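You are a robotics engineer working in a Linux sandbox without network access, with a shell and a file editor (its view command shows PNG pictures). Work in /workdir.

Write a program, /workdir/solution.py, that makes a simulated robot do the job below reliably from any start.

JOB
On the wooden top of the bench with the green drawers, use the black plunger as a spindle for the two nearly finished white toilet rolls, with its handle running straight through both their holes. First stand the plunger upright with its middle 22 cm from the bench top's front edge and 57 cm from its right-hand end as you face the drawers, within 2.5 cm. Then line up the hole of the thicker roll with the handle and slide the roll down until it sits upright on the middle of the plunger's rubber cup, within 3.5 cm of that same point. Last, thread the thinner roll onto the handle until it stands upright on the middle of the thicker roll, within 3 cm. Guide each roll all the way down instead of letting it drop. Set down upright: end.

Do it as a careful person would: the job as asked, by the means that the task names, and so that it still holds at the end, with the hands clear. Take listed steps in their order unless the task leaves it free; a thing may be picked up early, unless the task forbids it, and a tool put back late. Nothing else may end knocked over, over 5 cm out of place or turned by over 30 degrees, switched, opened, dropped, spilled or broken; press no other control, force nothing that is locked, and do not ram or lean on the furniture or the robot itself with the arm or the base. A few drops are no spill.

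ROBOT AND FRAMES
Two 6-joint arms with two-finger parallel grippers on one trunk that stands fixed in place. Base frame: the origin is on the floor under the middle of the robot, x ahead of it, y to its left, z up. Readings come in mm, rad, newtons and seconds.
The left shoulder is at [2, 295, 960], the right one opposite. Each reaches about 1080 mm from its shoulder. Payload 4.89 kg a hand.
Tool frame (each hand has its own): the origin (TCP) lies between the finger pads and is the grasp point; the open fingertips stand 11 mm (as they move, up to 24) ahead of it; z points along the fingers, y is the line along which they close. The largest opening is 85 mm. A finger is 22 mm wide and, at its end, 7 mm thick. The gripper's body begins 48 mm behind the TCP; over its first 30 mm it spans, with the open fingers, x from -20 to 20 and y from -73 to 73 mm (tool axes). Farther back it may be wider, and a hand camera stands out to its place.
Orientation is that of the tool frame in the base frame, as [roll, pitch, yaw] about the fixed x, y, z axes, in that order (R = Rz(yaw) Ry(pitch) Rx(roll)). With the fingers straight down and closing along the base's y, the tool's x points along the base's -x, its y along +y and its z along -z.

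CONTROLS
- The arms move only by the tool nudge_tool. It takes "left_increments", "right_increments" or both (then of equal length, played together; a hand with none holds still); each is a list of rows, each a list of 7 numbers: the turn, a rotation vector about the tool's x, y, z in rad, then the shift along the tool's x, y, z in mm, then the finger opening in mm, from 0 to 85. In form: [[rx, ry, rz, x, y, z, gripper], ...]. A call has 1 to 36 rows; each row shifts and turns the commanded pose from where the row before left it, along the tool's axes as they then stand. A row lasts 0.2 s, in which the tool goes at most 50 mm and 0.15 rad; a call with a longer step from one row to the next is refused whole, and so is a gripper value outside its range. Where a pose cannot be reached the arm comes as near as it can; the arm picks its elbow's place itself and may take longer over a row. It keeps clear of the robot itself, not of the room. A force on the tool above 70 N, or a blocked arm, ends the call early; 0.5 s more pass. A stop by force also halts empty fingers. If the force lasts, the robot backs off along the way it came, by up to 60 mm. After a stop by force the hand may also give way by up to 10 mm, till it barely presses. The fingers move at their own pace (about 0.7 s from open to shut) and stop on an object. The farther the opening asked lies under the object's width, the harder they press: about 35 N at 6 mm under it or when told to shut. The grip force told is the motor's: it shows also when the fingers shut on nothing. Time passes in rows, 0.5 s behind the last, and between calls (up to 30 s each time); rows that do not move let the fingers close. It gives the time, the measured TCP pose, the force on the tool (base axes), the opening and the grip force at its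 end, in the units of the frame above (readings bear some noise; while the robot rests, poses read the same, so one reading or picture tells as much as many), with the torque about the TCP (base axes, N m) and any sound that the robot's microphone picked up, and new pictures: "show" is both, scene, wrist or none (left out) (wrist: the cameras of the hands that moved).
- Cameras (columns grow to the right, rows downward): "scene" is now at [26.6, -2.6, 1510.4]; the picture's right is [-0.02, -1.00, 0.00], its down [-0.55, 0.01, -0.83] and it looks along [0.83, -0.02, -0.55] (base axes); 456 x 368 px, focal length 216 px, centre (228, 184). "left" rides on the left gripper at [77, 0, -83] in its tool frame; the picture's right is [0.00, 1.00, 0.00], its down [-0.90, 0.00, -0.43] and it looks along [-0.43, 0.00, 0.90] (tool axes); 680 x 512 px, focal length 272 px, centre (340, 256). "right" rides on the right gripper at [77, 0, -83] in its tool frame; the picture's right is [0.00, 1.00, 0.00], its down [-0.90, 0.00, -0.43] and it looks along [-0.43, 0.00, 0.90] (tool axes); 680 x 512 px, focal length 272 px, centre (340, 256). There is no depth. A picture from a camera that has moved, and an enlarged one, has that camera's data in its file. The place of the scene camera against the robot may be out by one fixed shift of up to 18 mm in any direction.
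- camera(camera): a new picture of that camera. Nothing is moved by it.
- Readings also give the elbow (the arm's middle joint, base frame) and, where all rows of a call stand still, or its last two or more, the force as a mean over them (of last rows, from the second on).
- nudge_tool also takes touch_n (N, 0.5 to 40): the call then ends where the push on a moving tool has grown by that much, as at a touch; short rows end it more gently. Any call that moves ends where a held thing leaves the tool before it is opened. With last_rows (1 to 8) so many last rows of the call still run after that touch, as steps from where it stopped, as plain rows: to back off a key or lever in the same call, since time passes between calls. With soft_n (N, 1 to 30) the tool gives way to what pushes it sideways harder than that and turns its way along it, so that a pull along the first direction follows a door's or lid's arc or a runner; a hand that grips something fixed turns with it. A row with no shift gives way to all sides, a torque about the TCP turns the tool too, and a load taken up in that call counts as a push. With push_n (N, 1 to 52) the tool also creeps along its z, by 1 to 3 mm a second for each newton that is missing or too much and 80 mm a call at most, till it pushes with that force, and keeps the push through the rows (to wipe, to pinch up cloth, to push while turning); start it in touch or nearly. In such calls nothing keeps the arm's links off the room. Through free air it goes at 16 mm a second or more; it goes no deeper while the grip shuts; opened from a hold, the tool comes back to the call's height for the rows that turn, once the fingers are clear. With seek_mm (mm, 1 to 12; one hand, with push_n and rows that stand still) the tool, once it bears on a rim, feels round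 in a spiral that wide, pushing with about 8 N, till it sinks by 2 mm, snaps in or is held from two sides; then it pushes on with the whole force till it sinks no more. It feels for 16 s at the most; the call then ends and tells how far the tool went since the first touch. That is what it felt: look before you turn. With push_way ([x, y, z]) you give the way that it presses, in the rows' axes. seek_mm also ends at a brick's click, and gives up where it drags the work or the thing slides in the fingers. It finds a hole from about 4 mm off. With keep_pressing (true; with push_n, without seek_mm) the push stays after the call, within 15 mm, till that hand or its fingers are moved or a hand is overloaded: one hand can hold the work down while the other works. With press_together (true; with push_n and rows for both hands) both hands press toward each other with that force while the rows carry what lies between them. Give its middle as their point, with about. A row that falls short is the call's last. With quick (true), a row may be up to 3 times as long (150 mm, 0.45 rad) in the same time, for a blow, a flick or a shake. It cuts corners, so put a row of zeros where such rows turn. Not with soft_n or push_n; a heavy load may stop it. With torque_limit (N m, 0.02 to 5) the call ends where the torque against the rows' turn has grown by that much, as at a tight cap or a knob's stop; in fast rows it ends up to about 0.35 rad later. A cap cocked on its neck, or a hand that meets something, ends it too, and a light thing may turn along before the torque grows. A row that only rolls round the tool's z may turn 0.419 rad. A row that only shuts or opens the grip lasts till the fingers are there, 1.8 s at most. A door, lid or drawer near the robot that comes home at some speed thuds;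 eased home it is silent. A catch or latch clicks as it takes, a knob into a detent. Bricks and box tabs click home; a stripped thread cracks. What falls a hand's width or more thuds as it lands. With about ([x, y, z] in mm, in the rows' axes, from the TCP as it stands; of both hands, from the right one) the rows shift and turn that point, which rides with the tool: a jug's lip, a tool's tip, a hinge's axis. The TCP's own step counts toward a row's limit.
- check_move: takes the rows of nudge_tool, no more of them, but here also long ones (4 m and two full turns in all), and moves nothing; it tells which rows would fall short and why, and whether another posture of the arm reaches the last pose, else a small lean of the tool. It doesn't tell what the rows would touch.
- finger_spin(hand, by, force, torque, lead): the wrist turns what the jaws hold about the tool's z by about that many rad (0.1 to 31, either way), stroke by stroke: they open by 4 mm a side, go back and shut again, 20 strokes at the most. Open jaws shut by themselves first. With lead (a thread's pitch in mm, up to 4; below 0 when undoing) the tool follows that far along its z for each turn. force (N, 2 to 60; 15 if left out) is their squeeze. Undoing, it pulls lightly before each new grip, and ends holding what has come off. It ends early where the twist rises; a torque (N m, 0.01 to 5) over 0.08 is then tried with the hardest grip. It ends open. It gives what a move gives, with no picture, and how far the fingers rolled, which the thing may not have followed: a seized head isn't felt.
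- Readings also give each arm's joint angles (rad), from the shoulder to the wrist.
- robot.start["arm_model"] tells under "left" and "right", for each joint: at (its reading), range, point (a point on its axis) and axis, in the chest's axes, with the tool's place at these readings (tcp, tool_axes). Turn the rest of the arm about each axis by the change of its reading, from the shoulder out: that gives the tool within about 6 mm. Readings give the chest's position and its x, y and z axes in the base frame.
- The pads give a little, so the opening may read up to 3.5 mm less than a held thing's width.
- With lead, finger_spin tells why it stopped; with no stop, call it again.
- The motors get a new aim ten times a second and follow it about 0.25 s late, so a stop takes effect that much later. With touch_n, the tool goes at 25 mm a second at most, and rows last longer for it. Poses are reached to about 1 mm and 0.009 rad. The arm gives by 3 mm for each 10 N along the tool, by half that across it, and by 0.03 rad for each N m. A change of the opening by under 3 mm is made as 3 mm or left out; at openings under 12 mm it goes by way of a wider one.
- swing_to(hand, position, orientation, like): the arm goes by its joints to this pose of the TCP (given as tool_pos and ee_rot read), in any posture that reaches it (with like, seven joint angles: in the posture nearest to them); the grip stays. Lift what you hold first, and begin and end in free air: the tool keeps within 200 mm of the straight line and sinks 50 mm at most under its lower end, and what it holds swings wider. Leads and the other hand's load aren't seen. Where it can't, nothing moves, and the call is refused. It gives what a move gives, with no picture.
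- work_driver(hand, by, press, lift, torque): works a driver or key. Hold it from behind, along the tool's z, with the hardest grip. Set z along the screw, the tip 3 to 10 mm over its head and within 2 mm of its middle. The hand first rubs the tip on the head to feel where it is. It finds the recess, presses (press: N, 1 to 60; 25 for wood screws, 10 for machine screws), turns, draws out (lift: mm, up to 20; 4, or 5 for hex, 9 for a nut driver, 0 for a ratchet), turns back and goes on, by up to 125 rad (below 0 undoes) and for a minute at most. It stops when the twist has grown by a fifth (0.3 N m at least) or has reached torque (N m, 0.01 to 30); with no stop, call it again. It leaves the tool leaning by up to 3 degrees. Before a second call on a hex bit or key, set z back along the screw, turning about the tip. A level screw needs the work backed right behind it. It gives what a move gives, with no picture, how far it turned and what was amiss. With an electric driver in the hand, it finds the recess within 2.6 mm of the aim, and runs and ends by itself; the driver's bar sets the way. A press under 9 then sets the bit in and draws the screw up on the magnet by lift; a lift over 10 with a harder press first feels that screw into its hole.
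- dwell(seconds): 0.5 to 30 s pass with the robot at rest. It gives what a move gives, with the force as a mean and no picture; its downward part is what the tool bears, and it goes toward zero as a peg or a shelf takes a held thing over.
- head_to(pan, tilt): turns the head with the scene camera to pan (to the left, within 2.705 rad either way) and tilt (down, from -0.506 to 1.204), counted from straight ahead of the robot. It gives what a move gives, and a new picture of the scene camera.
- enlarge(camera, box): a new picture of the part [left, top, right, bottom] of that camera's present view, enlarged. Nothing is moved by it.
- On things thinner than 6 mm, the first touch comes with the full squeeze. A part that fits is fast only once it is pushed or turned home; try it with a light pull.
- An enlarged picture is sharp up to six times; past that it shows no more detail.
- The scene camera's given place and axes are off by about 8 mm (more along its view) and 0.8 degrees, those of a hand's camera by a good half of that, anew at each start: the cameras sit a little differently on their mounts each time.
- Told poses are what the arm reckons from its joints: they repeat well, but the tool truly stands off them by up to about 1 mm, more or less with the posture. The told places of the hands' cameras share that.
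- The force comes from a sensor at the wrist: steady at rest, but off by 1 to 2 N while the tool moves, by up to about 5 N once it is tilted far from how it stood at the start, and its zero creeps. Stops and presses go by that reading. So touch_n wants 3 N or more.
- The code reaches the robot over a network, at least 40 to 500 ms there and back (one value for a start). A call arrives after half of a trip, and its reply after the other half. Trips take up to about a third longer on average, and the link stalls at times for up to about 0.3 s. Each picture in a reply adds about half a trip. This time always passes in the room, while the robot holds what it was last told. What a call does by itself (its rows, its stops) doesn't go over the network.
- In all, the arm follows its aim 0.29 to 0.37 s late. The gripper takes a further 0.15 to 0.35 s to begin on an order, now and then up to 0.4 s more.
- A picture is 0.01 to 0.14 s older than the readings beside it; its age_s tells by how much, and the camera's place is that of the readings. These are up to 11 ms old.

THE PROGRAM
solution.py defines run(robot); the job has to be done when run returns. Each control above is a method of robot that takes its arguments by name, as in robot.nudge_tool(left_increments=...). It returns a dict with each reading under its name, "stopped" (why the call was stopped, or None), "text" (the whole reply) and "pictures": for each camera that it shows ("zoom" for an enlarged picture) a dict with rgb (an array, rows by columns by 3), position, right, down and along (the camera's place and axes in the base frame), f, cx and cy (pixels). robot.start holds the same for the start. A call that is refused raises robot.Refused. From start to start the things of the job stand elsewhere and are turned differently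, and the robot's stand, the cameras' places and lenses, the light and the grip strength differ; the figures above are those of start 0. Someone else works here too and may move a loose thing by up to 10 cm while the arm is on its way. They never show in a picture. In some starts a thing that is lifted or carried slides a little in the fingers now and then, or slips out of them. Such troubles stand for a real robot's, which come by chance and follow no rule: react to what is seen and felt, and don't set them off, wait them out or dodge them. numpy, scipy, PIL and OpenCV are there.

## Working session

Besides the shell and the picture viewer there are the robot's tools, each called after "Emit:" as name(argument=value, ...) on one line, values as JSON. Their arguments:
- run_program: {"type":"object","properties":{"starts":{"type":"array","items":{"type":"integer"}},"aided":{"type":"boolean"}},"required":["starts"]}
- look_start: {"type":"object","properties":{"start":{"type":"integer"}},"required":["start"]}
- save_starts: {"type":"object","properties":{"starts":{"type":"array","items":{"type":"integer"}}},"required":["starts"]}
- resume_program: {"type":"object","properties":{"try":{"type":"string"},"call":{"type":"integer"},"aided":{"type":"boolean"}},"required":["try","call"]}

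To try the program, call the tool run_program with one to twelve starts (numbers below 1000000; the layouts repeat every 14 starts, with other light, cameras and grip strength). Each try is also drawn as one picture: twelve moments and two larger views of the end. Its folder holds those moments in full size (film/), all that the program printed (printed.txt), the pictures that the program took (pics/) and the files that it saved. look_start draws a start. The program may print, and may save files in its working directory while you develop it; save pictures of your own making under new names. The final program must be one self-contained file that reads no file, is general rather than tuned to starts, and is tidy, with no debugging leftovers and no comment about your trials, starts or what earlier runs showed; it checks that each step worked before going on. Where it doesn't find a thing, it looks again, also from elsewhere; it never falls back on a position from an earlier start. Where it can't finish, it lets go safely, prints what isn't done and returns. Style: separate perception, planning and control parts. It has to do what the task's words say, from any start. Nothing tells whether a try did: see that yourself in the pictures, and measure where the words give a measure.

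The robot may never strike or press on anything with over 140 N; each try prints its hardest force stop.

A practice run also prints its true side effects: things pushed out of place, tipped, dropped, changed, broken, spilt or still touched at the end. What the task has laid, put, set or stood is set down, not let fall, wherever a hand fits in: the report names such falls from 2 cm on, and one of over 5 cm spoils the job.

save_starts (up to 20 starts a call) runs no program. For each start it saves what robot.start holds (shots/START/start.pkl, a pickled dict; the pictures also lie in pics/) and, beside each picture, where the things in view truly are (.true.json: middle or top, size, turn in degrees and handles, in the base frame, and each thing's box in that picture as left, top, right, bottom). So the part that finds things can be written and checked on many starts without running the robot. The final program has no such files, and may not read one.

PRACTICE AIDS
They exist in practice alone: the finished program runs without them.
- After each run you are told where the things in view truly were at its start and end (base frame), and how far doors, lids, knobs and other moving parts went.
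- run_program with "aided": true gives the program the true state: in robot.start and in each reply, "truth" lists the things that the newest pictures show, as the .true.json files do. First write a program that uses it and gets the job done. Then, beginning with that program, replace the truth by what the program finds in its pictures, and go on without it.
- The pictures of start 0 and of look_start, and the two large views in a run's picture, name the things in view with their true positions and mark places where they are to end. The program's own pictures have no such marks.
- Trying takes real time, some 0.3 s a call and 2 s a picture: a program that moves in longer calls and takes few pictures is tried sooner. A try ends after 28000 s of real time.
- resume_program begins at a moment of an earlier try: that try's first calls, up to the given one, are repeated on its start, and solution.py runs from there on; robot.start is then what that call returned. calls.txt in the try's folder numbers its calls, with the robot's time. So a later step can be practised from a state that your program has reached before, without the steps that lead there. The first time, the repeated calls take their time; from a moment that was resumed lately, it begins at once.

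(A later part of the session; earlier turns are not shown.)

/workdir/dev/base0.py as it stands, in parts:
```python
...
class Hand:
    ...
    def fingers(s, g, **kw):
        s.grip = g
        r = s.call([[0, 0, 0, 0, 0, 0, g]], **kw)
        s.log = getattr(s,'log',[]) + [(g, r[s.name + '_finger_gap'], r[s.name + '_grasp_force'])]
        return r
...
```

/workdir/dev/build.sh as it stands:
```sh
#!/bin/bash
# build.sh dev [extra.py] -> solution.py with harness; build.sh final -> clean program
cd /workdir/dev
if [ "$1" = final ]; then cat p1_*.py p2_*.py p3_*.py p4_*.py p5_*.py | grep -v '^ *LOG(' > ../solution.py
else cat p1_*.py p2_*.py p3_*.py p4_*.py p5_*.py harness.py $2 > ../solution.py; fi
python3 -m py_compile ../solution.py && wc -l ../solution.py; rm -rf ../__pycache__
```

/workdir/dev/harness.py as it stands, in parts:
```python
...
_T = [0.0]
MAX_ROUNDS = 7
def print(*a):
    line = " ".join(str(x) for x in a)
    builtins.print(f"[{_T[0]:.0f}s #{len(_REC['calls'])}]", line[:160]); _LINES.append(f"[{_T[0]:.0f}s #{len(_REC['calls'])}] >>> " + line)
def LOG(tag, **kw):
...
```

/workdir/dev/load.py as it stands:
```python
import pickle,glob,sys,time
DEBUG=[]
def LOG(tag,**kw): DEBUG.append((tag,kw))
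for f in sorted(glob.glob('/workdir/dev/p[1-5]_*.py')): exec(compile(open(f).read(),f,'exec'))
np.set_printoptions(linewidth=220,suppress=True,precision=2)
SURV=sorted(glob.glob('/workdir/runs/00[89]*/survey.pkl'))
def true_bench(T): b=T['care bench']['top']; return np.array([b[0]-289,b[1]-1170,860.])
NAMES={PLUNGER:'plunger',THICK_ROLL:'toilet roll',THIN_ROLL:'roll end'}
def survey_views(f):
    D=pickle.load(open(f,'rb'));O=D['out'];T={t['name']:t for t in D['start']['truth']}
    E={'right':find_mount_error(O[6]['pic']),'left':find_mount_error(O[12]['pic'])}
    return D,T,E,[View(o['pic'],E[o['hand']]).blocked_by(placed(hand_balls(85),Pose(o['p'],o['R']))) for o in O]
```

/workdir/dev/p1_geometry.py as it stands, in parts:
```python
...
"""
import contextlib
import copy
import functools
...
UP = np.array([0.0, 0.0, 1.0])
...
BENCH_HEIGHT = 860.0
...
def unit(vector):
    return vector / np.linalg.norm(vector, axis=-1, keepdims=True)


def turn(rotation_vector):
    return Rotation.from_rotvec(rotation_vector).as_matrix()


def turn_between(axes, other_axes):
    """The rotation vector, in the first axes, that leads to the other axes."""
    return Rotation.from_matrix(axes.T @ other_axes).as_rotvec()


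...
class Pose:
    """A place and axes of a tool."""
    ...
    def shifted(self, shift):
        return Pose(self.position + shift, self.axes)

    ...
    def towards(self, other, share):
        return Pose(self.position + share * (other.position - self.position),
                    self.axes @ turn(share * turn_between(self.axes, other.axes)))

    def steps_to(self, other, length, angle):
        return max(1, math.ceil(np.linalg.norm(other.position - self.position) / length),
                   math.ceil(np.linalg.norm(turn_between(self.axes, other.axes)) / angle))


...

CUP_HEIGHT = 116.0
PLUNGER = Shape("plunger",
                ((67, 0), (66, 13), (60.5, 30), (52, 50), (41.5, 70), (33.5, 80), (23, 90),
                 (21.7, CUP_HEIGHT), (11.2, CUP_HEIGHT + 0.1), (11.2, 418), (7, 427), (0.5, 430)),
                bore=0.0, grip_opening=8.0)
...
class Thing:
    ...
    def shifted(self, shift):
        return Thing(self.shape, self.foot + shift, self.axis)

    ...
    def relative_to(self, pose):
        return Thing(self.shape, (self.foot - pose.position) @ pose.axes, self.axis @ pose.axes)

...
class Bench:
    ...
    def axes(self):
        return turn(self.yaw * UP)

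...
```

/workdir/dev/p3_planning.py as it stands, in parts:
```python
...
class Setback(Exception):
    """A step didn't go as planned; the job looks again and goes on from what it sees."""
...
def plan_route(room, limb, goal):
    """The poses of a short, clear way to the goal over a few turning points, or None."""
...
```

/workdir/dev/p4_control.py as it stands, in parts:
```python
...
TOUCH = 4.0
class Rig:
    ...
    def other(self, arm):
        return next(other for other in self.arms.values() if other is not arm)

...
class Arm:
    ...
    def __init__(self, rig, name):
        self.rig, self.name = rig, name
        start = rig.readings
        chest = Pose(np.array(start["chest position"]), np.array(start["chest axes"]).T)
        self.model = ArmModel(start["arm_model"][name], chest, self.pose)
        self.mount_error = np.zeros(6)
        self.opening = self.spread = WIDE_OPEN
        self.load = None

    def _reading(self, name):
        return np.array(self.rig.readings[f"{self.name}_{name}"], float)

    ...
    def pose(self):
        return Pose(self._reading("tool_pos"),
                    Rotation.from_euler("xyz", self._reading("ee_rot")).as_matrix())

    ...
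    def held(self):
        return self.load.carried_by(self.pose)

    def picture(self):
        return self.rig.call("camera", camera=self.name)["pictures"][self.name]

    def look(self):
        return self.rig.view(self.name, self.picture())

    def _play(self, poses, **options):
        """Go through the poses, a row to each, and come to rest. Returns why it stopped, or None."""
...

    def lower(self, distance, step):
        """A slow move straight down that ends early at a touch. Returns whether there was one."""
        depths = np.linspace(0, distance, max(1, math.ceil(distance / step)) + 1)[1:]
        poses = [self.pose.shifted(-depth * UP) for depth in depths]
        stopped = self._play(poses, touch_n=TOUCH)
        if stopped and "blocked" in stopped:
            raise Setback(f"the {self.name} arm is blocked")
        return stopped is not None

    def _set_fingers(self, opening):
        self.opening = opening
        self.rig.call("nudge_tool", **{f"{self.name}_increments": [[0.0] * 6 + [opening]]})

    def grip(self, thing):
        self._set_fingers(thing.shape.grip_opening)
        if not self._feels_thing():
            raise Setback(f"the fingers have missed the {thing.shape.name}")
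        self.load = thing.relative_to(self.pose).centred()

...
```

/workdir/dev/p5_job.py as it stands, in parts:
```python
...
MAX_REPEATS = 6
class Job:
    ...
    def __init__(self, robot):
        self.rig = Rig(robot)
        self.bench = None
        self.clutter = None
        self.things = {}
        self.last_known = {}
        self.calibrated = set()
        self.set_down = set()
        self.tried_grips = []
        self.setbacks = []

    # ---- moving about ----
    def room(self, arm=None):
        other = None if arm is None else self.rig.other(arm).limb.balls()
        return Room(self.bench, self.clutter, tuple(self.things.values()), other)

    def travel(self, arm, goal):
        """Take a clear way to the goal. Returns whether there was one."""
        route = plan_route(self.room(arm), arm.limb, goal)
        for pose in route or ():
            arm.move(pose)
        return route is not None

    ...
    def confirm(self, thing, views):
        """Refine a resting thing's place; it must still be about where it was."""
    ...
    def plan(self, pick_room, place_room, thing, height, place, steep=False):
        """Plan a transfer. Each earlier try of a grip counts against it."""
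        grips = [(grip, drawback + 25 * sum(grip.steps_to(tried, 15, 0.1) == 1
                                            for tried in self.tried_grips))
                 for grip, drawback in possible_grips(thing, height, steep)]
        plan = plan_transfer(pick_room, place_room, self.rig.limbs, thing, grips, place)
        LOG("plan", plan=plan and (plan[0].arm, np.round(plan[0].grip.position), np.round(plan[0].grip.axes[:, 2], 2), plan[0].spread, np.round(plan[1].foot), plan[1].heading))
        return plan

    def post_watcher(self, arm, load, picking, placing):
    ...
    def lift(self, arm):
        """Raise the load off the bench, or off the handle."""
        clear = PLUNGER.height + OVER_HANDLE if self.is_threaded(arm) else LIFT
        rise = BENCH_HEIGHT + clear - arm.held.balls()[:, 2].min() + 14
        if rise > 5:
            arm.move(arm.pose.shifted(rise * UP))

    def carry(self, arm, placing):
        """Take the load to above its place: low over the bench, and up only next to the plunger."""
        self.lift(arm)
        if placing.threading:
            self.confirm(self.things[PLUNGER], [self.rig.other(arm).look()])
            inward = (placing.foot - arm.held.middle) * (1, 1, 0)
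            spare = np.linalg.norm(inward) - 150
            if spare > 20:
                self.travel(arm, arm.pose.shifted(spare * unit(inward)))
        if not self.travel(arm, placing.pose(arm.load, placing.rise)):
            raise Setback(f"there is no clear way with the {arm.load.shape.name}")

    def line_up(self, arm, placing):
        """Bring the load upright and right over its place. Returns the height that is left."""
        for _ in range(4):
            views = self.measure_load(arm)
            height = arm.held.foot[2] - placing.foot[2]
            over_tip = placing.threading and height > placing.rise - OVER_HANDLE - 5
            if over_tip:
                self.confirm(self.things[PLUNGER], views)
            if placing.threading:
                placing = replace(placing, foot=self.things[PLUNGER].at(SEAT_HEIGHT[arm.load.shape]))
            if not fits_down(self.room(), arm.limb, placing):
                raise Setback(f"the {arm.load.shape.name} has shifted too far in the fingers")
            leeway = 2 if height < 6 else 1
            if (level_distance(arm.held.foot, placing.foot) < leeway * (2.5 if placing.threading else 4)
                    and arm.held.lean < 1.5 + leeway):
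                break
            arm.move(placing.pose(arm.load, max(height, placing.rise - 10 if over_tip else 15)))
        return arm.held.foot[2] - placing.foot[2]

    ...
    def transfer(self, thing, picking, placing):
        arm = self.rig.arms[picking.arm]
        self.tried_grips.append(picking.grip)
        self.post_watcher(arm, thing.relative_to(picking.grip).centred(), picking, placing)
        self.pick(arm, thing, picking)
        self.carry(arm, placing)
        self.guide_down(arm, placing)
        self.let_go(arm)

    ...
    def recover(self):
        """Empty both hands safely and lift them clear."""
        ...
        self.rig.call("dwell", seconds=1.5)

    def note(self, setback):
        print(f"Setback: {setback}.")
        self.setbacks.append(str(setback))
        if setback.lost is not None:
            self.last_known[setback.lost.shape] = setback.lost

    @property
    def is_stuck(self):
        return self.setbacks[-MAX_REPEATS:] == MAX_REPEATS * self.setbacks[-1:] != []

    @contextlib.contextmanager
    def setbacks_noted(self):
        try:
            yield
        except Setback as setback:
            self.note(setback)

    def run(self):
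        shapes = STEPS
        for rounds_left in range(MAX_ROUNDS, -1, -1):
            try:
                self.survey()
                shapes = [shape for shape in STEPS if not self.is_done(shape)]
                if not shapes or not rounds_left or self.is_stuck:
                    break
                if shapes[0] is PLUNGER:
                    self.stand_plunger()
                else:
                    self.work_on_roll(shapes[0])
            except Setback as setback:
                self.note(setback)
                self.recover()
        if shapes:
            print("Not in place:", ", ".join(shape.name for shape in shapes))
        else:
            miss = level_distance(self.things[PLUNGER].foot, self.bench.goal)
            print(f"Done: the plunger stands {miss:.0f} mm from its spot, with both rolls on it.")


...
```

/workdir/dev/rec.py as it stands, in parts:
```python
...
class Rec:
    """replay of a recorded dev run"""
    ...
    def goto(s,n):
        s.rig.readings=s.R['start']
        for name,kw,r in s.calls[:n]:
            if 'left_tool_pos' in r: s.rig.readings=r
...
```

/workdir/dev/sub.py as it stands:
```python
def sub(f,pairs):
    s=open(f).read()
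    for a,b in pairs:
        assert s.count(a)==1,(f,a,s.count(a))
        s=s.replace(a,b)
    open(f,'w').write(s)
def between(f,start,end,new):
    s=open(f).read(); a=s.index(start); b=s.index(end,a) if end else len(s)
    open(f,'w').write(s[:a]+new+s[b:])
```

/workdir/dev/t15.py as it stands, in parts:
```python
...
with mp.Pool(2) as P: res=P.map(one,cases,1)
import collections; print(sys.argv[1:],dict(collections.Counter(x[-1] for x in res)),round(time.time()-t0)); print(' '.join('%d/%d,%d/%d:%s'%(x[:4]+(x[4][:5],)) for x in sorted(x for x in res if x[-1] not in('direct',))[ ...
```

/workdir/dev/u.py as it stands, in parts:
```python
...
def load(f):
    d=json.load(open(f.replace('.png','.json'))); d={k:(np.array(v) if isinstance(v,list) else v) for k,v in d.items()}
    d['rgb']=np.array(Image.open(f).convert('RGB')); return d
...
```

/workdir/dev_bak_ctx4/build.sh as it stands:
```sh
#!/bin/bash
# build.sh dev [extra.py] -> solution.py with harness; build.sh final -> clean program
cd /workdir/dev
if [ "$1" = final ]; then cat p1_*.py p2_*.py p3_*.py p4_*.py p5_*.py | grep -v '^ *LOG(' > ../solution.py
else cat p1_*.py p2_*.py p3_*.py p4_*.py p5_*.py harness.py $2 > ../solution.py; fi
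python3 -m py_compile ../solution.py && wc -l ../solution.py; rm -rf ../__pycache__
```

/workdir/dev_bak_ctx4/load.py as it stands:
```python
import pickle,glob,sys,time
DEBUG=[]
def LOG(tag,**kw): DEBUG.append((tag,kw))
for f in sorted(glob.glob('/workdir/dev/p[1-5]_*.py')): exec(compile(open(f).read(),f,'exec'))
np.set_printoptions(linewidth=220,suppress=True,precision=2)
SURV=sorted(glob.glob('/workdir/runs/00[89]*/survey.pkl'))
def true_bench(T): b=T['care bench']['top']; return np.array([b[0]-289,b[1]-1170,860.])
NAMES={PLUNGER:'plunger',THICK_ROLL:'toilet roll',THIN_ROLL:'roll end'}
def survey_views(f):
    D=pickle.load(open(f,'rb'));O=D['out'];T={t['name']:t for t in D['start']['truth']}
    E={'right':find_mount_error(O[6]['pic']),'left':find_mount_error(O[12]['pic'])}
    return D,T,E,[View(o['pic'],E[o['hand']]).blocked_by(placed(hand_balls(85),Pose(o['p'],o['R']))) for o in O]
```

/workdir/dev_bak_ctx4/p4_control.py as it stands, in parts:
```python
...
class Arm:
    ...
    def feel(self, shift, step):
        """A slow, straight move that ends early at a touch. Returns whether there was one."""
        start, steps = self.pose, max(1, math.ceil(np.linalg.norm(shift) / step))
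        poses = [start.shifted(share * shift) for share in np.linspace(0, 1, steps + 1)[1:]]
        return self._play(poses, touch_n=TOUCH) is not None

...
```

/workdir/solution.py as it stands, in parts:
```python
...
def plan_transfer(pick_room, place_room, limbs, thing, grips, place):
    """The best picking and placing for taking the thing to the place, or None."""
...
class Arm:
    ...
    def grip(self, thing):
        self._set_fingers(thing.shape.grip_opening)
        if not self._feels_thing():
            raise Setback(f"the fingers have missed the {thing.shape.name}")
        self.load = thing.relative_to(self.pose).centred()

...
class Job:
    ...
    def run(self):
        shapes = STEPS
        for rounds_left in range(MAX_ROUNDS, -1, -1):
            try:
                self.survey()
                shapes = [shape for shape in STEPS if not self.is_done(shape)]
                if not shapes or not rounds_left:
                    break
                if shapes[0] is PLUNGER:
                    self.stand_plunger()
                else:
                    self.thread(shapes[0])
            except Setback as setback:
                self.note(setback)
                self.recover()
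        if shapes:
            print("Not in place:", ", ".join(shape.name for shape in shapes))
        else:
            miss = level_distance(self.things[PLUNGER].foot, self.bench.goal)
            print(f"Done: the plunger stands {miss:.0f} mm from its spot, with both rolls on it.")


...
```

```bash
cd /workdir/dev; python3 - <<'EOF'
from sub import *
sub('p1_geometry.py',[("import contextlib\n","import collections\nimport contextlib\n")])
sub('p5_job.py',[
("        self.setbacks = []\n","        self.setbacks = collections.Counter()\n"),
("self.setbacks.append(str(setback))","self.setbacks[str(setback)] += 1"),
("""    @property
    def is_stuck(self):
        return self.setbacks[-MAX_REPEATS:] == MAX_REPEATS * self.setbacks[-1:] != []

""",""),
("if not shapes or not rounds_left or self.is_stuck:","if not shapes or not rounds_left:"),
("""                self.recover()
        if shapes:""","""                self.recover()
                if self.setbacks[str(setback)] >= MAX_REPEATS:
                    break
        if shapes:"""),
("""        plan = plan_transfer(pick_room, place_room, self.rig.limbs, thing, grips, place)
        LOG("plan", plan=plan and (plan[0].arm, np.round(plan[0].grip.position), np.round(plan[0].grip.axes[:, 2], 2), plan[0].spread, np.round(plan[1].foot), plan[1].heading))
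        return plan
""","""        return plan_transfer(pick_room, place_room, self.rig.limbs, thing, grips, place)
"""),
("""        self.tried_grips.append(picking.grip)
""","""        LOG("plan", plan=(picking.arm, np.round(picking.grip.position), np.round(picking.grip.axes[:, 2], 2), picking.spread, np.round(placing.foot), placing.heading))
        self.tried_grips.append(picking.grip)
"""),
])
EOF
sed -i 's/^MAX_ROUNDS = 7$/MAX_ROUNDS = 9/' harness.py
./build.sh final; awk 'length>100{n++} length>105{m++} length>110{print FILENAME": "FNR": "length} END{print n, m}' ../solution.py; python3 -m pyflakes ../solution.py 2>&1 | head; awk 'length>100{print FNR": "$0}' ../solution.py
```

```text
1686 ../solution.py
37 8
python3.13: No module named pyflakes
112:                 centre = (radius - ball) * bearing(degrees) + np.clip(height, ball, self.height - ball) * UP
315:             dx, dy = (blur / 8 * cv2.Sobel(smooth, cv2.CV_32F, *order) for order in np.eye(2, dtype=int))
437:         self.points, self.normals, self.valid = (np.concatenate(part, axis=1) for part in zip(*parts))
461:         valid = np.broadcast_to(end_on > 0.15, side_seen.shape) if bore else (end_on > 0) != side_seen
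480:         blur = 0.8 * 2 ** int(np.clip(round(math.log2(0.75 * max(step, shape.roughness) * scale)), 0, 3))
565:     """Refine a load between the fingers: they keep it centred, but it may slide, tip and flatten."""
574:                          [(closing, tip), (forward, twist)], (tool.position - thing.foot) @ thing.axis,
657:     """A lying roll with its axis towards the end that was up: it topples away from where it stood."""
788:             joints = np.r_[np.clip(joints, self.low, self.high)[:5], math.remainder(joints[5], math.tau)]
792:         """Whether the joints keep the angle from their limits, and the hand the distance from the arm."""
794:         forearm = np.c_[np.vstack([np.linspace(points[2], points[3], 12), points[4]]), np.full(13, 46)]
846:         return np.vstack([self.model.balls(self.joints), placed(hand_balls(self.opening), self.pose)])
855:     """All that an arm has to keep clear of. Until the clutter is known, the bench counts as full."""
883:         """The arm's distances from the furniture and from all else. A resting load may touch down."""
906:             merits.append(min(rest, 2 * furniture, AMPLE_ROOM) - 9 * limb.model.awkwardness(moved.joints))
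914:         if not (moved and limb.model.has_play(moved.joints, 0.05, 38) and room.clearance(moved) >= margin):
939:         return np.linalg.norm(legs, axis=1).sum() + (1.5 * slanting + 10 * outside if limb.load else 0)
988:             yield (Pose(off_bench(thing.at(height + extra)), tilt @ tool_axes(-UP, dip, thing.axis)),
1016:         return BENCH_HEIGHT + PLUNGER.height + OVER_HANDLE - self.foot[2] if self.threading else LIFT
1034:         poses = [stood_off(grip, distance) for distance in approach[::-1]] + [grip.shifted(LIFT * UP)]
1074:             best_merit, best = picking[0] + placings[key][0] - drawback, (picking[1], placings[key][1])
1079:     """The best picking, from either end, with which a lying roll can be laid down further on, or None."""
1101:             options.append((merit + 40 * crossing + 40 * (crossing > 0.75) - distance / 20 - dip / 10, pose))
1106:     """Whether the arm keeps off the furniture, and the hand off the handle, with the load set down."""
1201:         return Limb(self.name, self.model, self._reading("joint angles")[self.model.used], self.pose,
1215:         """Go through the poses, a row to each, and come to rest. Returns why it stopped, or None."""
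1227:         if self.load is not None and ("left the tool" in (stopped or "") or not self._feels_thing()):
1232:         return self._reading("finger_gap") > self.opening + 1.5 and self._reading("grasp_force") > 1.5
1333:             arm.move(arm.pose.shifted(free_travel(self.room(arm), arm.limb, rise * UP) * UP), gently=True)
1473:                 placing = replace(placing, foot=self.things[PLUNGER].at(SEAT_HEIGHT[arm.load.shape]))
1477:             if (level_distance(arm.held.foot, placing.foot) < leeway * (2.5 if placing.threading else 4)
1526:         """Stand a roll on a free spot, where it is easy to take. Returns whether there was a way."""
1537:         """Lay a lying roll where it can be gripped for threading. Returns whether there was a way."""
1556:         """Stand aside a loose roll that is within that space of the thing. Returns whether one was."""
1557:         rolls = (self.things[shape] for shape in ROLLS if shape in self.things and shape is not thing.shape)
1617:         """Stand the plunger on its spot or a roll on a free one; failing that, on what is under it."""
1622:             spots = [self.bench.goal] if arm.load.shape is PLUNGER else free_spots(self.room(), arm.held)
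```

```bash
cd /workdir/dev; ./build.sh dev
```

```text
1742 ../solution.py
```

Emit:
run_program(starts=[100,101,102,103,104,105,106,107,108,109,110,111], aided=true)

```text
start 100: the program ran to its end; ended at 312 s after 146 calls; force stops 0; side effects: none; picture: runs/019_start100/film.png
truly, at the start (base frame, mm): plunger middle [730.0, 190.0, 1075.0], turned 180.0 degrees; care bench top [869.0, 600.0, 860.0], turned -90.0 degrees; toilet roll middle [649.0, -306.0, 909.0], turned -63.0 degrees; roll end middle [683.0, -39.0, 910.0], turned -68.0 degrees
truly, at the end (base frame, mm): plunger middle [798.0, 0.0, 1075.0], turned -179.0 degrees; care bench top [869.0, 600.0, 860.0], turned -90.0 degrees; toilet roll middle [798.0, 1.0, 1025.0], turned -49.0 degrees; roll end middle [798.0, 1.0, 1124.0], turned -68.0 degrees
truly, parts that move: sanitiser box start button slides from 0 (shut) to 3 (open) mm: -0 at the start, -0 to -0 on the way, -0 at the end; face steamer switch slides from 0 (shut) to 16 (open) mm: 0 at the start, 0 to 0 on the way, 0 at the end; sanitiser box lid turns from 0 (shut) to 105 (open) degrees: -0 at the start, -0 to -0 on the way, -0 at the end; water alarm cover turns from 0 (shut) to 110 (open) degrees: -0 at the start, -0 to -0 on the way, -0 at the end; water alarm test button slides from 0 (shut) to 3 (open) mm: -0 at the start, -0 to -0 on the way, -0 at the end; battery tester test button slides from 0 (shut) to 3 (open) mm: -0 at the start, -0 to -0 on the way, -0 at the end; curling wand switch slides from 0 (shut) to 26 (open) mm: 0 at the start, 0 to 0 on the way, 0 at the end; gifts drawer slides from 0 (shut) to 350 (open) mm: 0 at the start, 0 to 0 on the way, 0 at the end
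[40s #18] Standing the plunger on its spot.
[120s #54] Threading the thicker roll.
[221s #103] Threading the thinner roll.
[312s #146] Done: the plunger stands 2 mm from its spot, with both rolls on it.

start 101: the program ran to its end; ended at 332 s after 168 calls; force stops 0; side effects: none; picture: runs/019_start101/film.png
truly, at the start (base frame, mm): plunger middle [718.0, 286.0, 1075.0], turned -2.0 degrees; care bench top [869.0, 600.0, 860.0], turned -90.0 degrees; toilet roll middle [691.0, -190.0, 909.0], turned -107.0 degrees; roll end middle [668.0, -68.0, 910.0], turned -131.0 degrees
truly, at the end (base frame, mm): plunger middle [799.0, -1.0, 1075.0], turned -17.0 degrees; care bench top [869.0, 600.0, 860.0], turned -90.0 degrees; toilet roll middle [799.0, -1.0, 1025.0], turned -83.0 degrees; roll end middle [800.0, -1.0, 1124.0], turned -131.0 degrees
truly, parts that move: sanitiser box start button slides from 0 (shut) to 3 (open) mm: -0 at the start, -0 to -0 on the way, -0 at the end; face steamer switch slides from 0 (shut) to 16 (open) mm: 0 at the start, 0 to 0 on the way, 0 at the end; sanitiser box lid turns from 0 (shut) to 105 (open) degrees: -0 at the start, -0 to -0 on the way, -0 at the end; water alarm cover turns from 0 (shut) to 110 (open) degrees: -0 at the start, -0 to -0 on the way, -0 at the end; water alarm test button slides from 0 (shut) to 3 (open) mm: -0 at the start, -0 to -0 on the way, -0 at the end; curling wand switch slides from 0 (shut) to 26 (open) mm: 0 at the start, 0 to 0 on the way, 0 at the end; battery tester test button slides from 0 (shut) to 3 (open) mm: -0 at the start, -0 to -0 on the way, -0 at the end; battery tester cover turns from 0 (shut) to 110 (open) degrees: -0 at the start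, -0 to -0 on the way, -0 at the end
[36s #18] Standing the plunger on its spot.
[108s #54] Threading the thicker roll.
[124s #61] Setback: the thicker roll is no longer where it was.
[163s #78] Threading the thicker roll.
[249s #125] Threading the thinner roll.
[332s #168] Done: the plunger stands 3 mm from its spot, with both rolls on it.

start 102: the program ran to its end; ended at 299 s after 151 calls; force stops 0; side effects: none; picture: runs/019_start102/film.png
truly, at the start (base frame, mm): plunger middle [796.0, 177.0, 1075.0], turned 21.0 degrees; care bench top [919.0, 600.0, 860.0], turned -90.0 degrees; toilet roll middle [746.0, -252.0, 909.0], turned -46.0 degrees; roll end middle [730.0, -50.0, 910.0], turned 180.0 degrees
truly, at the end (base frame, mm): plunger middle [847.0, 2.0, 1075.0], turned 21.0 degrees; care bench top [919.0, 600.0, 860.0], turned -90.0 degrees; toilet roll middle [847.0, 5.0, 1025.0], turned -30.0 degrees; roll end middle [845.0, 5.0, 1124.0], turned -178.0 degrees
truly, parts that move: sanitiser box start button slides from 0 (shut) to 3 (open) mm: -0 at the start, -0 to -0 on the way, -0 at the end; face steamer switch slides from 0 (shut) to 16 (open) mm: 0 at the start, 0 to 0 on the way, 0 at the end; sanitiser box lid turns from 0 (shut) to 105 (open) degrees: -0 at the start, -0 to -0 on the way, -0 at the end; water alarm cover turns from 0 (shut) to 110 (open) degrees: -0 at the start, -0 to -0 on the way, -0 at the end; water alarm test button slides from 0 (shut) to 3 (open) mm: -0 at the start, -0 to -0 on the way, -0 at the end; battery tester test button slides from 0 (shut) to 3 (open) mm: -0 at the start, -0 to -0 on the way, -0 at the end; curling wand switch slides from 0 (shut) to 26 (open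) mm: 0 at the start, 0 to 0 on the way, 0 at the end; gifts drawer slides from 0 (shut) to 350 (open) mm: 0 at the start, 0 to 0 on the way, 0 at the end
[38s #18] Standing the plunger on its spot.
[114s #54] Threading the thicker roll.
[206s #101] Threading the thinner roll.
[299s #151] Done: the plunger stands 3 mm from its spot, with both rolls on it.

start 103: the program ran to its end; ended at 379 s after 189 calls; force stops 0; side effects: none; picture: runs/019_start103/film.png
truly, at the start (base frame, mm): plunger middle [718.0, 287.0, 1075.0], turned -91.0 degrees; care bench top [869.0, 650.0, 860.0], turned -90.0 degrees; toilet roll middle [852.0, -282.0, 909.0], turned 93.0 degrees; roll end middle [680.0, 0.0, 910.0], turned -180.0 degrees
truly, at the end (base frame, mm): plunger middle [801.0, 51.0, 1075.0], turned -107.0 degrees; care bench top [869.0, 650.0, 860.0], turned -90.0 degrees; toilet roll middle [799.0, 51.0, 1025.0], turned 108.0 degrees; roll end middle [802.0, 52.0, 1124.0], turned -162.0 degrees
truly, parts that move: sanitiser box start button slides from 0 (shut) to 3 (open) mm: -0 at the start, -0 to -0 on the way, -0 at the end; face steamer switch slides from 0 (shut) to 16 (open) mm: 0 at the start, 0 to 0 on the way, 0 at the end; curling wand switch slides from 0 (shut) to 26 (open) mm: 0 at the start, 0 to 0 on the way, 0 at the end; sanitiser box lid turns from 0 (shut) to 105 (open) degrees: -0 at the start, -0 to -0 on the way, -0 at the end; water alarm cover turns from 0 (shut) to 110 (open) degrees: -0 at the start, -0 to -0 on the way, -0 at the end; water alarm test button slides from 0 (shut) to 3 (open) mm: -0 at the start, -0 to -0 on the way, -0 at the end; battery tester test button slides from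 0 (shut) to 3 (open) mm: -0 at the start, -0 to -0 on the way, -0 at the end; battery tester cover turns from 0 (shut) to 110 (open) degrees: -0 at the start, -0 to -0 on the way, -0 at the end
[37s #18] Standing the plunger on its spot.
[109s #52] Standing the thicker roll on a free spot.
[194s #94] Threading the thicker roll.
[286s #140] Threading the thinner roll.
[379s #189] Done: the plunger stands 4 mm from its spot, with both rolls on it.

start 104: the program ran to its end; ended at 323 s after 151 calls; force stops 0; side effects: none; picture: runs/019_start104/film.png
truly, at the start (base frame, mm): plunger middle [730.0, 190.0, 1075.0], turned 180.0 degrees; care bench top [869.0, 600.0, 860.0], turned -90.0 degrees; toilet roll middle [823.0, -232.0, 909.0], turned 107.0 degrees; roll end middle [680.0, -50.0, 910.0], turned 180.0 degrees
truly, at the end (base frame, mm): plunger middle [799.0, -5.0, 1075.0], turned 165.0 degrees; care bench top [869.0, 600.0, 860.0], turned -90.0 degrees; toilet roll middle [798.0, -7.0, 1025.0], turned 137.0 degrees; roll end middle [800.0, -5.0, 1124.0], turned 180.0 degrees
truly, parts that move: sanitiser box start button slides from 0 (shut) to 3 (open) mm: -0 at the start, -0 to -0 on the way, -0 at the end; face steamer switch slides from 0 (shut) to 16 (open) mm: 0 at the start, 0 to 0 on the way, 0 at the end; sanitiser box lid turns from 0 (shut) to 105 (open) degrees: -0 at the start, -0 to -0 on the way, -0 at the end; water alarm cover turns from 0 (shut) to 110 (open) degrees: -0 at the start, -0 to -0 on the way, -0 at the end; water alarm test button slides from 0 (shut) to 3 (open) mm: -0 at the start, -0 to -0 on the way, -0 at the end; battery tester test button slides from 0 (shut) to 3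 (open) mm: -0 at the start, -0 to -0 on the way, -0 at the end; battery tester cover turns from 0 (shut) to 110 (open) degrees: -0 at the start, -0 to -0 on the way, -0 at the end; curling wand switch slides from 0 (shut) to 26 (open) mm: 0 at the start, 0 to 0 on the way, 0 at the end
[42s #19] Standing the plunger on its spot.
[126s #58] Threading the thicker roll.
[229s #108] Threading the thinner roll.
[323s #151] Done: the plunger stands 2 mm from its spot, with both rolls on it.

start 105: the program ran to its end; ended at 363 s after 179 calls; force stops 0; side effects: none; picture: runs/019_start105/film.png
truly, at the start (base frame, mm): plunger middle [730.0, 240.0, 1075.0], turned 180.0 degrees; care bench top [869.0, 650.0, 860.0], turned -90.0 degrees; toilet roll middle [672.0, -338.0, 909.0], turned 96.0 degrees; roll end middle [680.0, 0.0, 910.0], turned 180.0 degrees
truly, at the end (base frame, mm): plunger middle [800.0, 50.0, 1075.0], turned 135.0 degrees; care bench top [869.0, 650.0, 860.0], turned -90.0 degrees; toilet roll middle [798.0, 47.0, 1025.0], turned 136.0 degrees; roll end middle [800.0, 50.0, 1124.0], turned -160.0 degrees
truly, parts that move: sanitiser box start button slides from 0 (shut) to 3 (open) mm: -0 at the start, -0 to -0 on the way, -0 at the end; face steamer switch slides from 0 (shut) to 16 (open) mm: 0 at the start, 0 to 0 on the way, 0 at the end; water alarm cover turns from 0 (shut) to 110 (open) degrees: -0 at the start, -0 to -0 on the way, -0 at the end; water alarm test button slides from 0 (shut) to 3 (open) mm: -0 at the start, -0 to -0 on the way, -0 at the end; curling wand switch slides from 0 (shut) to 26 (open) mm: 0 at the start, 0 to 0 on the way, 0 at the end; battery tester test button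 slides from 0 (shut) to 3 (open) mm: -0 at the start, -0 to -0 on the way, -0 at the end; sanitiser box lid turns from 0 (shut) to 105 (open) degrees: -0 at the start, -0 to -0 on the way, -0 at the end; battery tester cover turns from 0 (shut) to 110 (open) degrees: -0 at the start, -0 to -0 on the way, -0 at the end
[36s #17] Standing the plunger on its spot.
[112s #53] Threading the thicker roll.
[128s #60] Setback: the thicker roll is no longer where it was.
[167s #76] Threading the thicker roll.
[269s #130] Threading the thinner roll.
[363s #179] Done: the plunger stands 2 mm from its spot, with both rolls on it.

start 106: the program ran to its end; ended at 326 s after 147 calls; force stops 0; side effects: none; picture: runs/019_start106/film.png
truly, at the start (base frame, mm): plunger middle [780.0, 190.0, 1075.0], turned -180.0 degrees; care bench top [919.0, 600.0, 860.0], turned -90.0 degrees; toilet roll middle [856.0, -283.0, 909.0], turned -68.0 degrees; roll end middle [746.0, -63.0, 910.0], turned -91.0 degrees
truly, at the end (base frame, mm): plunger middle [850.0, -3.0, 1075.0], turned 164.0 degrees; care bench top [919.0, 600.0, 860.0], turned -90.0 degrees; toilet roll middle [849.0, 0.0, 1025.0], turned -7.0 degrees; roll end middle [849.0, -1.0, 1124.0], turned -91.0 degrees
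truly, parts that move: sanitiser box start button slides from 0 (shut) to 3 (open) mm: -0 at the start, -0 to -0 on the way, -0 at the end; face steamer switch slides from 0 (shut) to 16 (open) mm: 0 at the start, 0 to 0 on the way, 0 at the end; sanitiser box lid turns from 0 (shut) to 105 (open) degrees: -0 at the start, -0 to -0 on the way, -0 at the end; water alarm cover turns from 0 (shut) to 110 (open) degrees: -0 at the start, -0 to -0 on the way, -0 at the end; water alarm test button slides from 0 (shut) to 3 (open) mm: -0 at the start, -0 to -0 on the way, -0 at the end; curling wand switch slides from 0 (shut) to 26 (open) mm: 0 at the start, 0 to 0 on the way, 0 at the end; battery tester test button slides from 0 (shut) to 3 (open) mm: -0 at the start, -0 to -0 on the way, -0 at the end; gifts drawer slides from 0 (shut) to 350 (open) mm: 0 at the start, 0 to 0 on the way, 0 at the end
[41s #18] Standing the plunger on its spot.
[125s #54] Threading the thicker roll.
[232s #104] Threading the thinner roll.
[326s #147] Done: the plunger stands 1 mm from its spot, with both rolls on it.

start 107: the program ran to its end; ended at 407 s after 192 calls; force stops 0; side effects: none; picture: runs/019_start107/film.png
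truly, at the start (base frame, mm): plunger middle [730.0, 240.0, 1075.0], turned -180.0 degrees; care bench top [869.0, 650.0, 860.0], turned -90.0 degrees; toilet roll middle [651.0, -247.0, 909.0], turned 91.0 degrees; roll end middle [668.0, -1.0, 910.0], turned -43.0 degrees
truly, at the end (base frame, mm): plunger middle [798.0, 48.0, 1075.0], turned 156.0 degrees; care bench top [869.0, 650.0, 860.0], turned -90.0 degrees; toilet roll middle [797.0, 50.0, 1025.0], turned 121.0 degrees; roll end middle [800.0, 49.0, 1124.0], turned 136.0 degrees
truly, parts that move: sanitiser box start button slides from 0 (shut) to 3 (open) mm: -0 at the start, -0 to -0 on the way, -0 at the end; face steamer switch slides from 0 (shut) to 16 (open) mm: 0 at the start, 0 to 0 on the way, 0 at the end; sanitiser box lid turns from 0 (shut) to 105 (open) degrees: -0 at the start, -0 to -0 on the way, -0 at the end; water alarm cover turns from 0 (shut) to 110 (open) degrees: -0 at the start, -0 to -0 on the way, -0 at the end; water alarm test button slides from 0 (shut) to 3 (open) mm: -0 at the start, -0 to -0 on the way, -0 at the end; curling wand switch slides from 0 (shut) to 26 (open) mm: 0 at the start, 0 to 0 on the way, 0 at the end; battery tester test button slides from 0 (shut) to 3 (open) mm: -0 at the start, -0 to -0 on the way, -0 at the end; gifts drawer slides from 0 (shut) to 350 (open) mm: 0 at the start, 0 to 0 on the way, 0 at the end
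[37s #17] Standing the plunger on its spot.
[110s #52] Threading the thicker roll.
[213s #106] Threading the thinner roll.
[247s #122] Setback: the thinner roll has slipped out of the fingers.
[305s #146] Threading the thinner roll.
[407s #192] Done: the plunger stands 2 mm from its spot, with both rolls on it.

start 108: the program ran to its end; ended at 550 s after 246 calls; force stops 0; side effects: none; picture: runs/019_start108/film.png
truly, at the start (base frame, mm): plunger middle [730.0, 290.0, 1075.0], turned 180.0 degrees; care bench top [869.0, 700.0, 860.0], turned -90.0 degrees; toilet roll middle [634.0, -250.0, 909.0], turned -90.0 degrees; roll end middle [680.0, 50.0, 910.0], turned 180.0 degrees
truly, at the end (base frame, mm): plunger middle [800.0, 100.0, 1075.0], turned 166.0 degrees; care bench top [869.0, 700.0, 860.0], turned -90.0 degrees; toilet roll middle [798.0, 101.0, 1025.0], turned 31.0 degrees; roll end middle [798.0, 103.0, 1124.0], turned -89.0 degrees
truly, parts that move: sanitiser box start button slides from 0 (shut) to 3 (open) mm: -0 at the start, -0 to -0 on the way, -0 at the end; face steamer switch slides from 0 (shut) to 16 (open) mm: 0 at the start, 0 to 0 on the way, 0 at the end; sanitiser box lid turns from 0 (shut) to 105 (open) degrees: -0 at the start, -0 to -0 on the way, -0 at the end; water alarm cover turns from 0 (shut) to 110 (open) degrees: -0 at the start, -0 to -0 on the way, -0 at the end; water alarm test button slides from 0 (shut) to 3 (open) mm: -0 at the start, -0 to -0 on the way, -0 at the end; curling wand switch slides from 0 (shut) to 26 (open) mm: 0 at the start, 0 to 0 on the way, 0 at the end; battery tester test button slides from 0 (shut) to 3 (open) mm: -0 at the start, -0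 to -0 on the way, -0 at the end; medicine cupboard left door turns from 0 (shut) to 100 (open) degrees: 0 at the start, 0 to 0 on the way, 0 at the end
[36s #17] Standing the plunger on its spot.
[66s #32] Setback: the left arm didn't arrive: it fell short.
[139s #66] Threading the thicker roll.
[177s #84] Setback: the thicker roll has slipped out of the fingers.
[243s #110] Threading the thicker roll.
[354s #159] Threading the thinner roll.
[386s #175] Setback: the thinner roll has slipped out of the fingers.
[447s #199] Threading the thinner roll.
[550s #246] Done: the plunger stands 1 mm from its spot, with both rolls on it.

start 109: the program ran to its end; ended at 276 s after 144 calls; force stops 0; side effects: none; picture: runs/019_start109/film.png
truly, at the start (base frame, mm): plunger middle [782.0, 171.0, 1075.0], turned -68.0 degrees; care bench top [919.0, 600.0, 860.0], turned -90.0 degrees; toilet roll middle [721.0, -214.0, 909.0], turned -110.0 degrees; roll end middle [730.0, -50.0, 910.0], turned -180.0 degrees
truly, at the end (base frame, mm): plunger middle [850.0, -4.0, 1075.0], turned -68.0 degrees; care bench top [919.0, 600.0, 860.0], turned -90.0 degrees; toilet roll middle [851.0, -2.0, 1025.0], turned -94.0 degrees; roll end middle [850.0, -3.0, 1124.0], turned 180.0 degrees
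truly, parts that move: sanitiser box start button slides from 0 (shut) to 3 (open) mm: -0 at the start, -0 to -0 on the way, -0 at the end; face steamer switch slides from 0 (shut) to 16 (open) mm: 0 at the start, 0 to 0 on the way, 0 at the end; sanitiser box lid turns from 0 (shut) to 105 (open) degrees: -0 at the start, -0 to -0 on the way, -0 at the end; water alarm cover turns from 0 (shut) to 110 (open) degrees: -0 at the start, -0 to -0 on the way, -0 at the end; water alarm test button slides from 0 (shut) to 3 (open) mm: -0 at the start, -0 to -0 on the way, -0 at the end; battery tester test button slides from 0 (shut) to 3 (open) mm: -0 at the start, -0 to -0 on the way, -0 at the end; curling wand switch slides from 0 (shut) to 26 (open) mm: 0 at the start, 0 to 0 on the way, 0 at the end; gifts drawer slides from 0 (shut) to 350 (open) mm: 0 at the start, 0 to 0 on the way, 0 at the end
[36s #18] Standing the plunger on its spot.
[107s #54] Threading the thicker roll.
[193s #101] Threading the thinner roll.
[276s #144] Done: the plunger stands 1 mm from its spot, with both rolls on it.

start 110: the program ran to its end; ended at 268 s after 144 calls; force stops 0; side effects: none; picture: runs/019_start110/film.png
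truly, at the start (base frame, mm): plunger middle [730.0, 140.0, 1075.0], turned 180.0 degrees; care bench top [869.0, 550.0, 860.0], turned -90.0 degrees; toilet roll middle [664.0, -281.0, 909.0], turned -92.0 degrees; roll end middle [674.0, -91.0, 910.0], turned 61.0 degrees
truly, at the end (base frame, mm): plunger middle [800.0, -51.0, 1075.0], turned 162.0 degrees; care bench top [869.0, 550.0, 860.0], turned -90.0 degrees; toilet roll middle [802.0, -51.0, 1025.0], turned -77.0 degrees; roll end middle [799.0, -50.0, 1124.0], turned 61.0 degrees; water jug middle [760.0, -430.0, 925.0], turned -90.0 degrees; face steamer switch middle [965.0, -460.0, 875.0], slid to 0.0 (shut 0.0, open 16.0); face steamer middle [1030.0, -420.0, 955.0], turned -90.0 degrees
truly, parts that move: sanitiser box start button slides from 0 (shut) to 3 (open) mm: -0 at the start, -0 to -0 on the way, -0 at the end; face steamer switch slides from 0 (shut) to 16 (open) mm: 0 at the start, 0 to 0 on the way, 0 at the end; curling wand switch slides from 0 (shut) to 26 (open) mm: 0 at the start, 0 to 0 on the way, 0 at the end; sanitiser box lid turns from 0 (shut) to 105 (open) degrees: -0 at the start, -0 to -0 on the way, -0 at the end; water alarm cover turns from 0 (shut) to 110 (open) degrees: -0 at the start, -0 to -0 on the way, -0 at the end; water alarm test button slides from 0 (shut) to 3 (open) mm: -0 at the start, -0 to -0 on the way, -0 at the end; battery tester test button slides from 0 (shut) to 3 (open) mm: -0 at the start, -0 to -0 on the way, -0 at the end; battery tester cover turns from 0 (shut) to 110 (open) degrees: -0 at the start, -0 to -0 on the way, -0 at the end
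[34s #17] Standing the plunger on its spot.
[102s #52] Threading the thicker roll.
[186s #98] Threading the thinner roll.
[268s #144] Done: the plunger stands 1 mm from its spot, with both rolls on it.

start 111: the program ran to its end; ended at 270 s after 146 calls; force stops 0; side effects: none; picture: runs/019_start111/film.png
truly, at the start (base frame, mm): plunger middle [716.0, 176.0, 1075.0], turned -85.0 degrees; care bench top [869.0, 600.0, 860.0], turned -90.0 degrees; toilet roll middle [835.0, -263.0, 909.0], turned -9.0 degrees; roll end middle [680.0, -50.0, 910.0], turned 180.0 degrees
truly, at the end (base frame, mm): plunger middle [798.0, -4.0, 1075.0], turned -101.0 degrees; care bench top [869.0, 600.0, 860.0], turned -90.0 degrees; toilet roll middle [797.0, -3.0, 1025.0], turned 51.0 degrees; roll end middle [801.0, -4.0, 1124.0], turned -180.0 degrees
truly, parts that move: sanitiser box start button slides from 0 (shut) to 3 (open) mm: -0 at the start, -0 to -0 on the way, -0 at the end; face steamer switch slides from 0 (shut) to 16 (open) mm: 0 at the start, 0 to 0 on the way, 0 at the end; sanitiser box lid turns from 0 (shut) to 105 (open) degrees: -0 at the start, -0 to -0 on the way, -0 at the end; water alarm cover turns from 0 (shut) to 110 (open) degrees: -0 at the start, -0 to -0 on the way, -0 at the end; water alarm test button slides from 0 (shut) to 3 (open) mm: -0 at the start, -0 to -0 on the way, -0 at the end; battery tester test button slides from 0 (shut) to 3 (open) mm: -0 at the start, -0 to -0 on the way, -0 at the end; battery tester cover turns from 0 (shut) to 110 (open) degrees: -0 at the start, -0 to -0 on the way, -0 at the end; curling wand switch slides from 0 (shut) to 26 (open) mm: 0 at the start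, 0 to 0 on the way, 0 at the end
[36s #18] Standing the plunger on its spot.
[105s #54] Threading the thicker roll.
[191s #103] Threading the thinner roll.
[270s #146] Done: the plunger stands 1 mm from its spot, with both rolls on it.
```

```bash
cd /workdir; rng(){ awk -F'#' -v a=$2 -v b=$3 '{split($2,x,"]"); if (x[1]>=a && x[1]<=b) print}' runs/$1/log.txt | grep -v "search\|seat" | cut -c1-150 | sed 's/  */ /g'; }; rng 019_start108 28 52; cd dev; python3 - <<'EOF'
from rec import *
r=Rec('019_start108')
for n in (31,32):
    name,kw,rep=r.calls[n-1]; r.goto(n-1); p=r.rig.arms['left'].pose
    for row in kw['left_increments']: p=Pose(p.position+p.axes@row[3:6],p.axes@turn(row[:3]))
    r.goto(n); q=r.rig.arms['left'].pose
    print(n,np.round(p.position,1),np.round(q.position-p.position,1),np.round(turn_between(p.axes,q.axes),3),rep['left_ft_force'],rep['left_wrist_torque'],rep['left_joint angles'])
EOF
```

```text
[57s #28] confirm plunger [ 729.5 290.7 1075. ] lean 0.0 ERR [-0.5 0.7 0. ] tilt 0 {'match': 0.56, 'colour': 0.35}
[60s #29] left rows 1 -> [ 729. 291. 1090.] gap 18.9 22.3N f [0.6, -0.7, -0.9] 
[61s #30] left rows 5 -> [ 729. 291. 1145.] gap 19.2 22.3N f [0.7, 0.6, -5.3] 
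[63s #31] left rows 2 -> [ 729. 291. 1146.] gap 18.9 22.9N f [0.6, 0.6, -5.3] 
[66s #32] left rows 14 -> [ 798. 101. 1148.] gap 25.5 23.0N f [0.7, 4.4, 1.6] 
[66s #32] >>> Setback: the left arm didn't arrive: it fell short.
[66s #34] held plunger [ 792.7 124. 1090.2] lean 21.8 ERR [2.7 0. 7.2] tilt 21 {'match': 0.47}
[72s #35] left rows 4 -> [ 799. 101. 1190.] gap 18.3 22.3N f [0.9, 0.3, -5.1] 
[74s #36] left rows 2 -> [ 799. 101. 1192.] gap 18.3 22.8N f [0.7, 0.5, -5.3] 
[76s #37] left rows 9 -> [ 797. 99. 1193.] gap 18.3 23.0N f [1.0, 0.8, -5.4] 
[76s #39] held plunger [ 807.4 77.9 1124.4] lean 16.4 ERR [ 6.4 -0.1 -0.6] tilt 17 {'match': 0.53}
[81s #40] left rows 7 -> [ 791. 100. 1205.] gap 18.3 22.5N f [0.7, 0.3, -5.3] 
[81s #42] held plunger [ 794.8 99.5 1134. ] lean 1.6 ERR [0.8 0.5 1. ] tilt 2 {'match': 0.69}
[84s #43] left rows 2 -> [ 798. 99. 1204.] gap 18.3 23.0N f [1.0, 0.6, -5.2] 
[84s #45] held plunger [ 800.4 99.6 1133.2] lean 0.2 ERR [1.4 0.6 0.2] tilt 0 {'match': 0.71}
[94s #46] left rows 34 -> [ 798. 100. 1147.] gap 18.3 22.5N f [1.3, 0.3, -4.1] touch stopped in row 33 (left hand): the force on the tool changed
[94s #48] held plunger [ 799.7 99.9 1074.9] lean 0.5 ERR [ 1.7 0.9 -0.1] tilt 0 {'match': 0.68}
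[98s #49] left rows 1 -> [ 798. 100. 1147.] gap 85.2 0.0N f [0.7, 0.4, -2.0] 
[101s #50] left rows 12 -> [ 709. 123. 1290.] gap 85.2 0.0N f [0.9, 0.9, -2.3] 
[104s #51] left rows 8 -> [ 709. 123. 1390.] gap 85.2 0.1N f [1.3, 0.3, -2.0] 
[109s #52] right rows 20 -> [ 714. -47. 1390.] gap 85.2 0.1N f [-0.6, -1.7, -0.6] 
31 [ 728.9  291.3 1145.5] [-0.3  0.   0.5] [ 0. -0.  0.] [0.6, 0.6, -5.3] [-0.04, -0.17, -0.03] [-0.012, 0.136, 0.0, 1.845, 2.855, 1.559, -0.009]
32 [ 799.2   99.7 1145.5] [-1.5  1.1  2.5] [-0.03  0.01  0.03] [0.7, 4.4, 1.6] [1.15, -0.26, -0.04] [0.246, 0.415, 0.0, 1.466, 2.745, 1.588, -0.037]
```

```bash
cd /workdir/dev; python3 - <<'EOF'
from sub import *
between('p4_control.py','    def lower(','    def _set_fingers','''    def feel(self, goal, step):
        """A slow, straight move that ends early at a touch. Returns whether there was one."""
        start = self.pose
        shares = np.linspace(0, 1, start.steps_to(goal, step, 0.04) + 1)[1:]
        stopped = self._play([start.towards(goal, share) for share in shares], touch_n=TOUCH)
        if stopped and "blocked" in stopped:
            raise Setback(f"the {self.name} arm is blocked")
        return stopped is not None

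    def lower(self, distance, step):
        return self.feel(self.pose.shifted(-distance * UP), step)

''')
sub('p4_control.py',[
("        self.load = None\n\n    def _reading","        self.load = None\n        self._empty_force = np.zeros(3)\n\n    def _reading"),
("""    def picture(self):""","""    @property
    def borne_weight(self):
        return (self._empty_force - self._reading("ft_force"))[2]

    def picture(self):"""),
("""    def grip(self, thing):
""","""    def grip(self, thing):
        self._empty_force = self._reading("ft_force")
"""),
])
sub('p1_geometry.py',[("CUP_HEIGHT = 116.0\n","CUP_HEIGHT = 116.0\nPLUNGER_WEIGHT = 4.4\n")])
between('p5_job.py','    def carry(self','    def line_up','''    def carry_roll(self, arm, placing):
        """Take the roll to above its place: low over the bench, and up only next to the plunger."""
        self.lift(arm)
        if placing.threading:
            self.confirm(self.things[PLUNGER], [self.rig.other(arm).look()])
            inward = (placing.foot - arm.held.middle) * (1, 1, 0)
            spare = np.linalg.norm(inward) - 150
            if spare > 20:
                self.travel(arm, arm.pose.shifted(spare * unit(inward)))
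        if not self.travel(arm, placing.pose(arm.load, placing.rise)):
            raise Setback(f"there is no clear way with the {arm.load.shape.name}")

    def carry_plunger(self, arm, placing):
        """Take it along by feel: where it slides down onto the bench, it is lifted anew."""
        for _ in range(6):
            self.lift(arm)
            route = plan_route(self.room(arm), arm.limb, placing.pose(arm.load, placing.rise))
            if route is None:
                raise Setback("there is no clear way with the plunger")
            if not any(arm.feel(pose, step=10) for pose in route):
                return
            if arm.borne_weight < PLUNGER_WEIGHT / 2:
                print("The plunger has slid down in the fingers.")
                landed = arm.held.shifted((BENCH_HEIGHT - arm.held.foot[2]) * UP)
                arm.load = landed.relative_to(arm.pose)
        raise Setback("the plunger keeps touching something")

''')
sub('p5_job.py',[("""        self.carry(arm, placing)
""","""        carry = self.carry_plunger if thing.shape is PLUNGER else self.carry_roll
        carry(arm, placing)
""")])
EOF
./build.sh dev
python3 - <<'EOF'
import pickle,glob,numpy as np
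out=[]
for f in sorted(glob.glob('/workdir/runs/019*/rec.pkl')):
    C=[c for c in pickle.load(open(f,'rb'))['calls'] if c[0]=='nudge_tool']
    for i,(n,k,r) in enumerate(C):
        h='left' if 'left_increments' in k else 'right'; rows=k[h+'_increments']
        if len(rows)==1 and rows[0][6]==8:
            out.append((h[0],[round(C[i-1][2][h+'_ft_force'][2]-C[j][2][h+'_ft_force'][2],1) for j in (i+1,i+2,i+3)]))
print(out)
EOF
```

```text
1768 ../solution.py
[('l', [3.3, 3.4, 3.3]), ('l', [3.8, 3.6, 3.3]), ('l', [4.2, 4.2, 3.9]), ('l', [3.5, 3.8, 2.2]), ('l', [3.2, 2.5, 2.8]), ('l', [3.6, 3.7, 3.5]), ('l', [4.5, 3.5, 3.4]), ('l', [4.4, 4.3, 4.0]), ('l', [3.7, 3.7, -3.2]), ('l', [3.9, 3.6, 3.3]), ('l', [4.2, 3.9, 3.9]), ('l', [4.1, 4.6, 3.7])]
```

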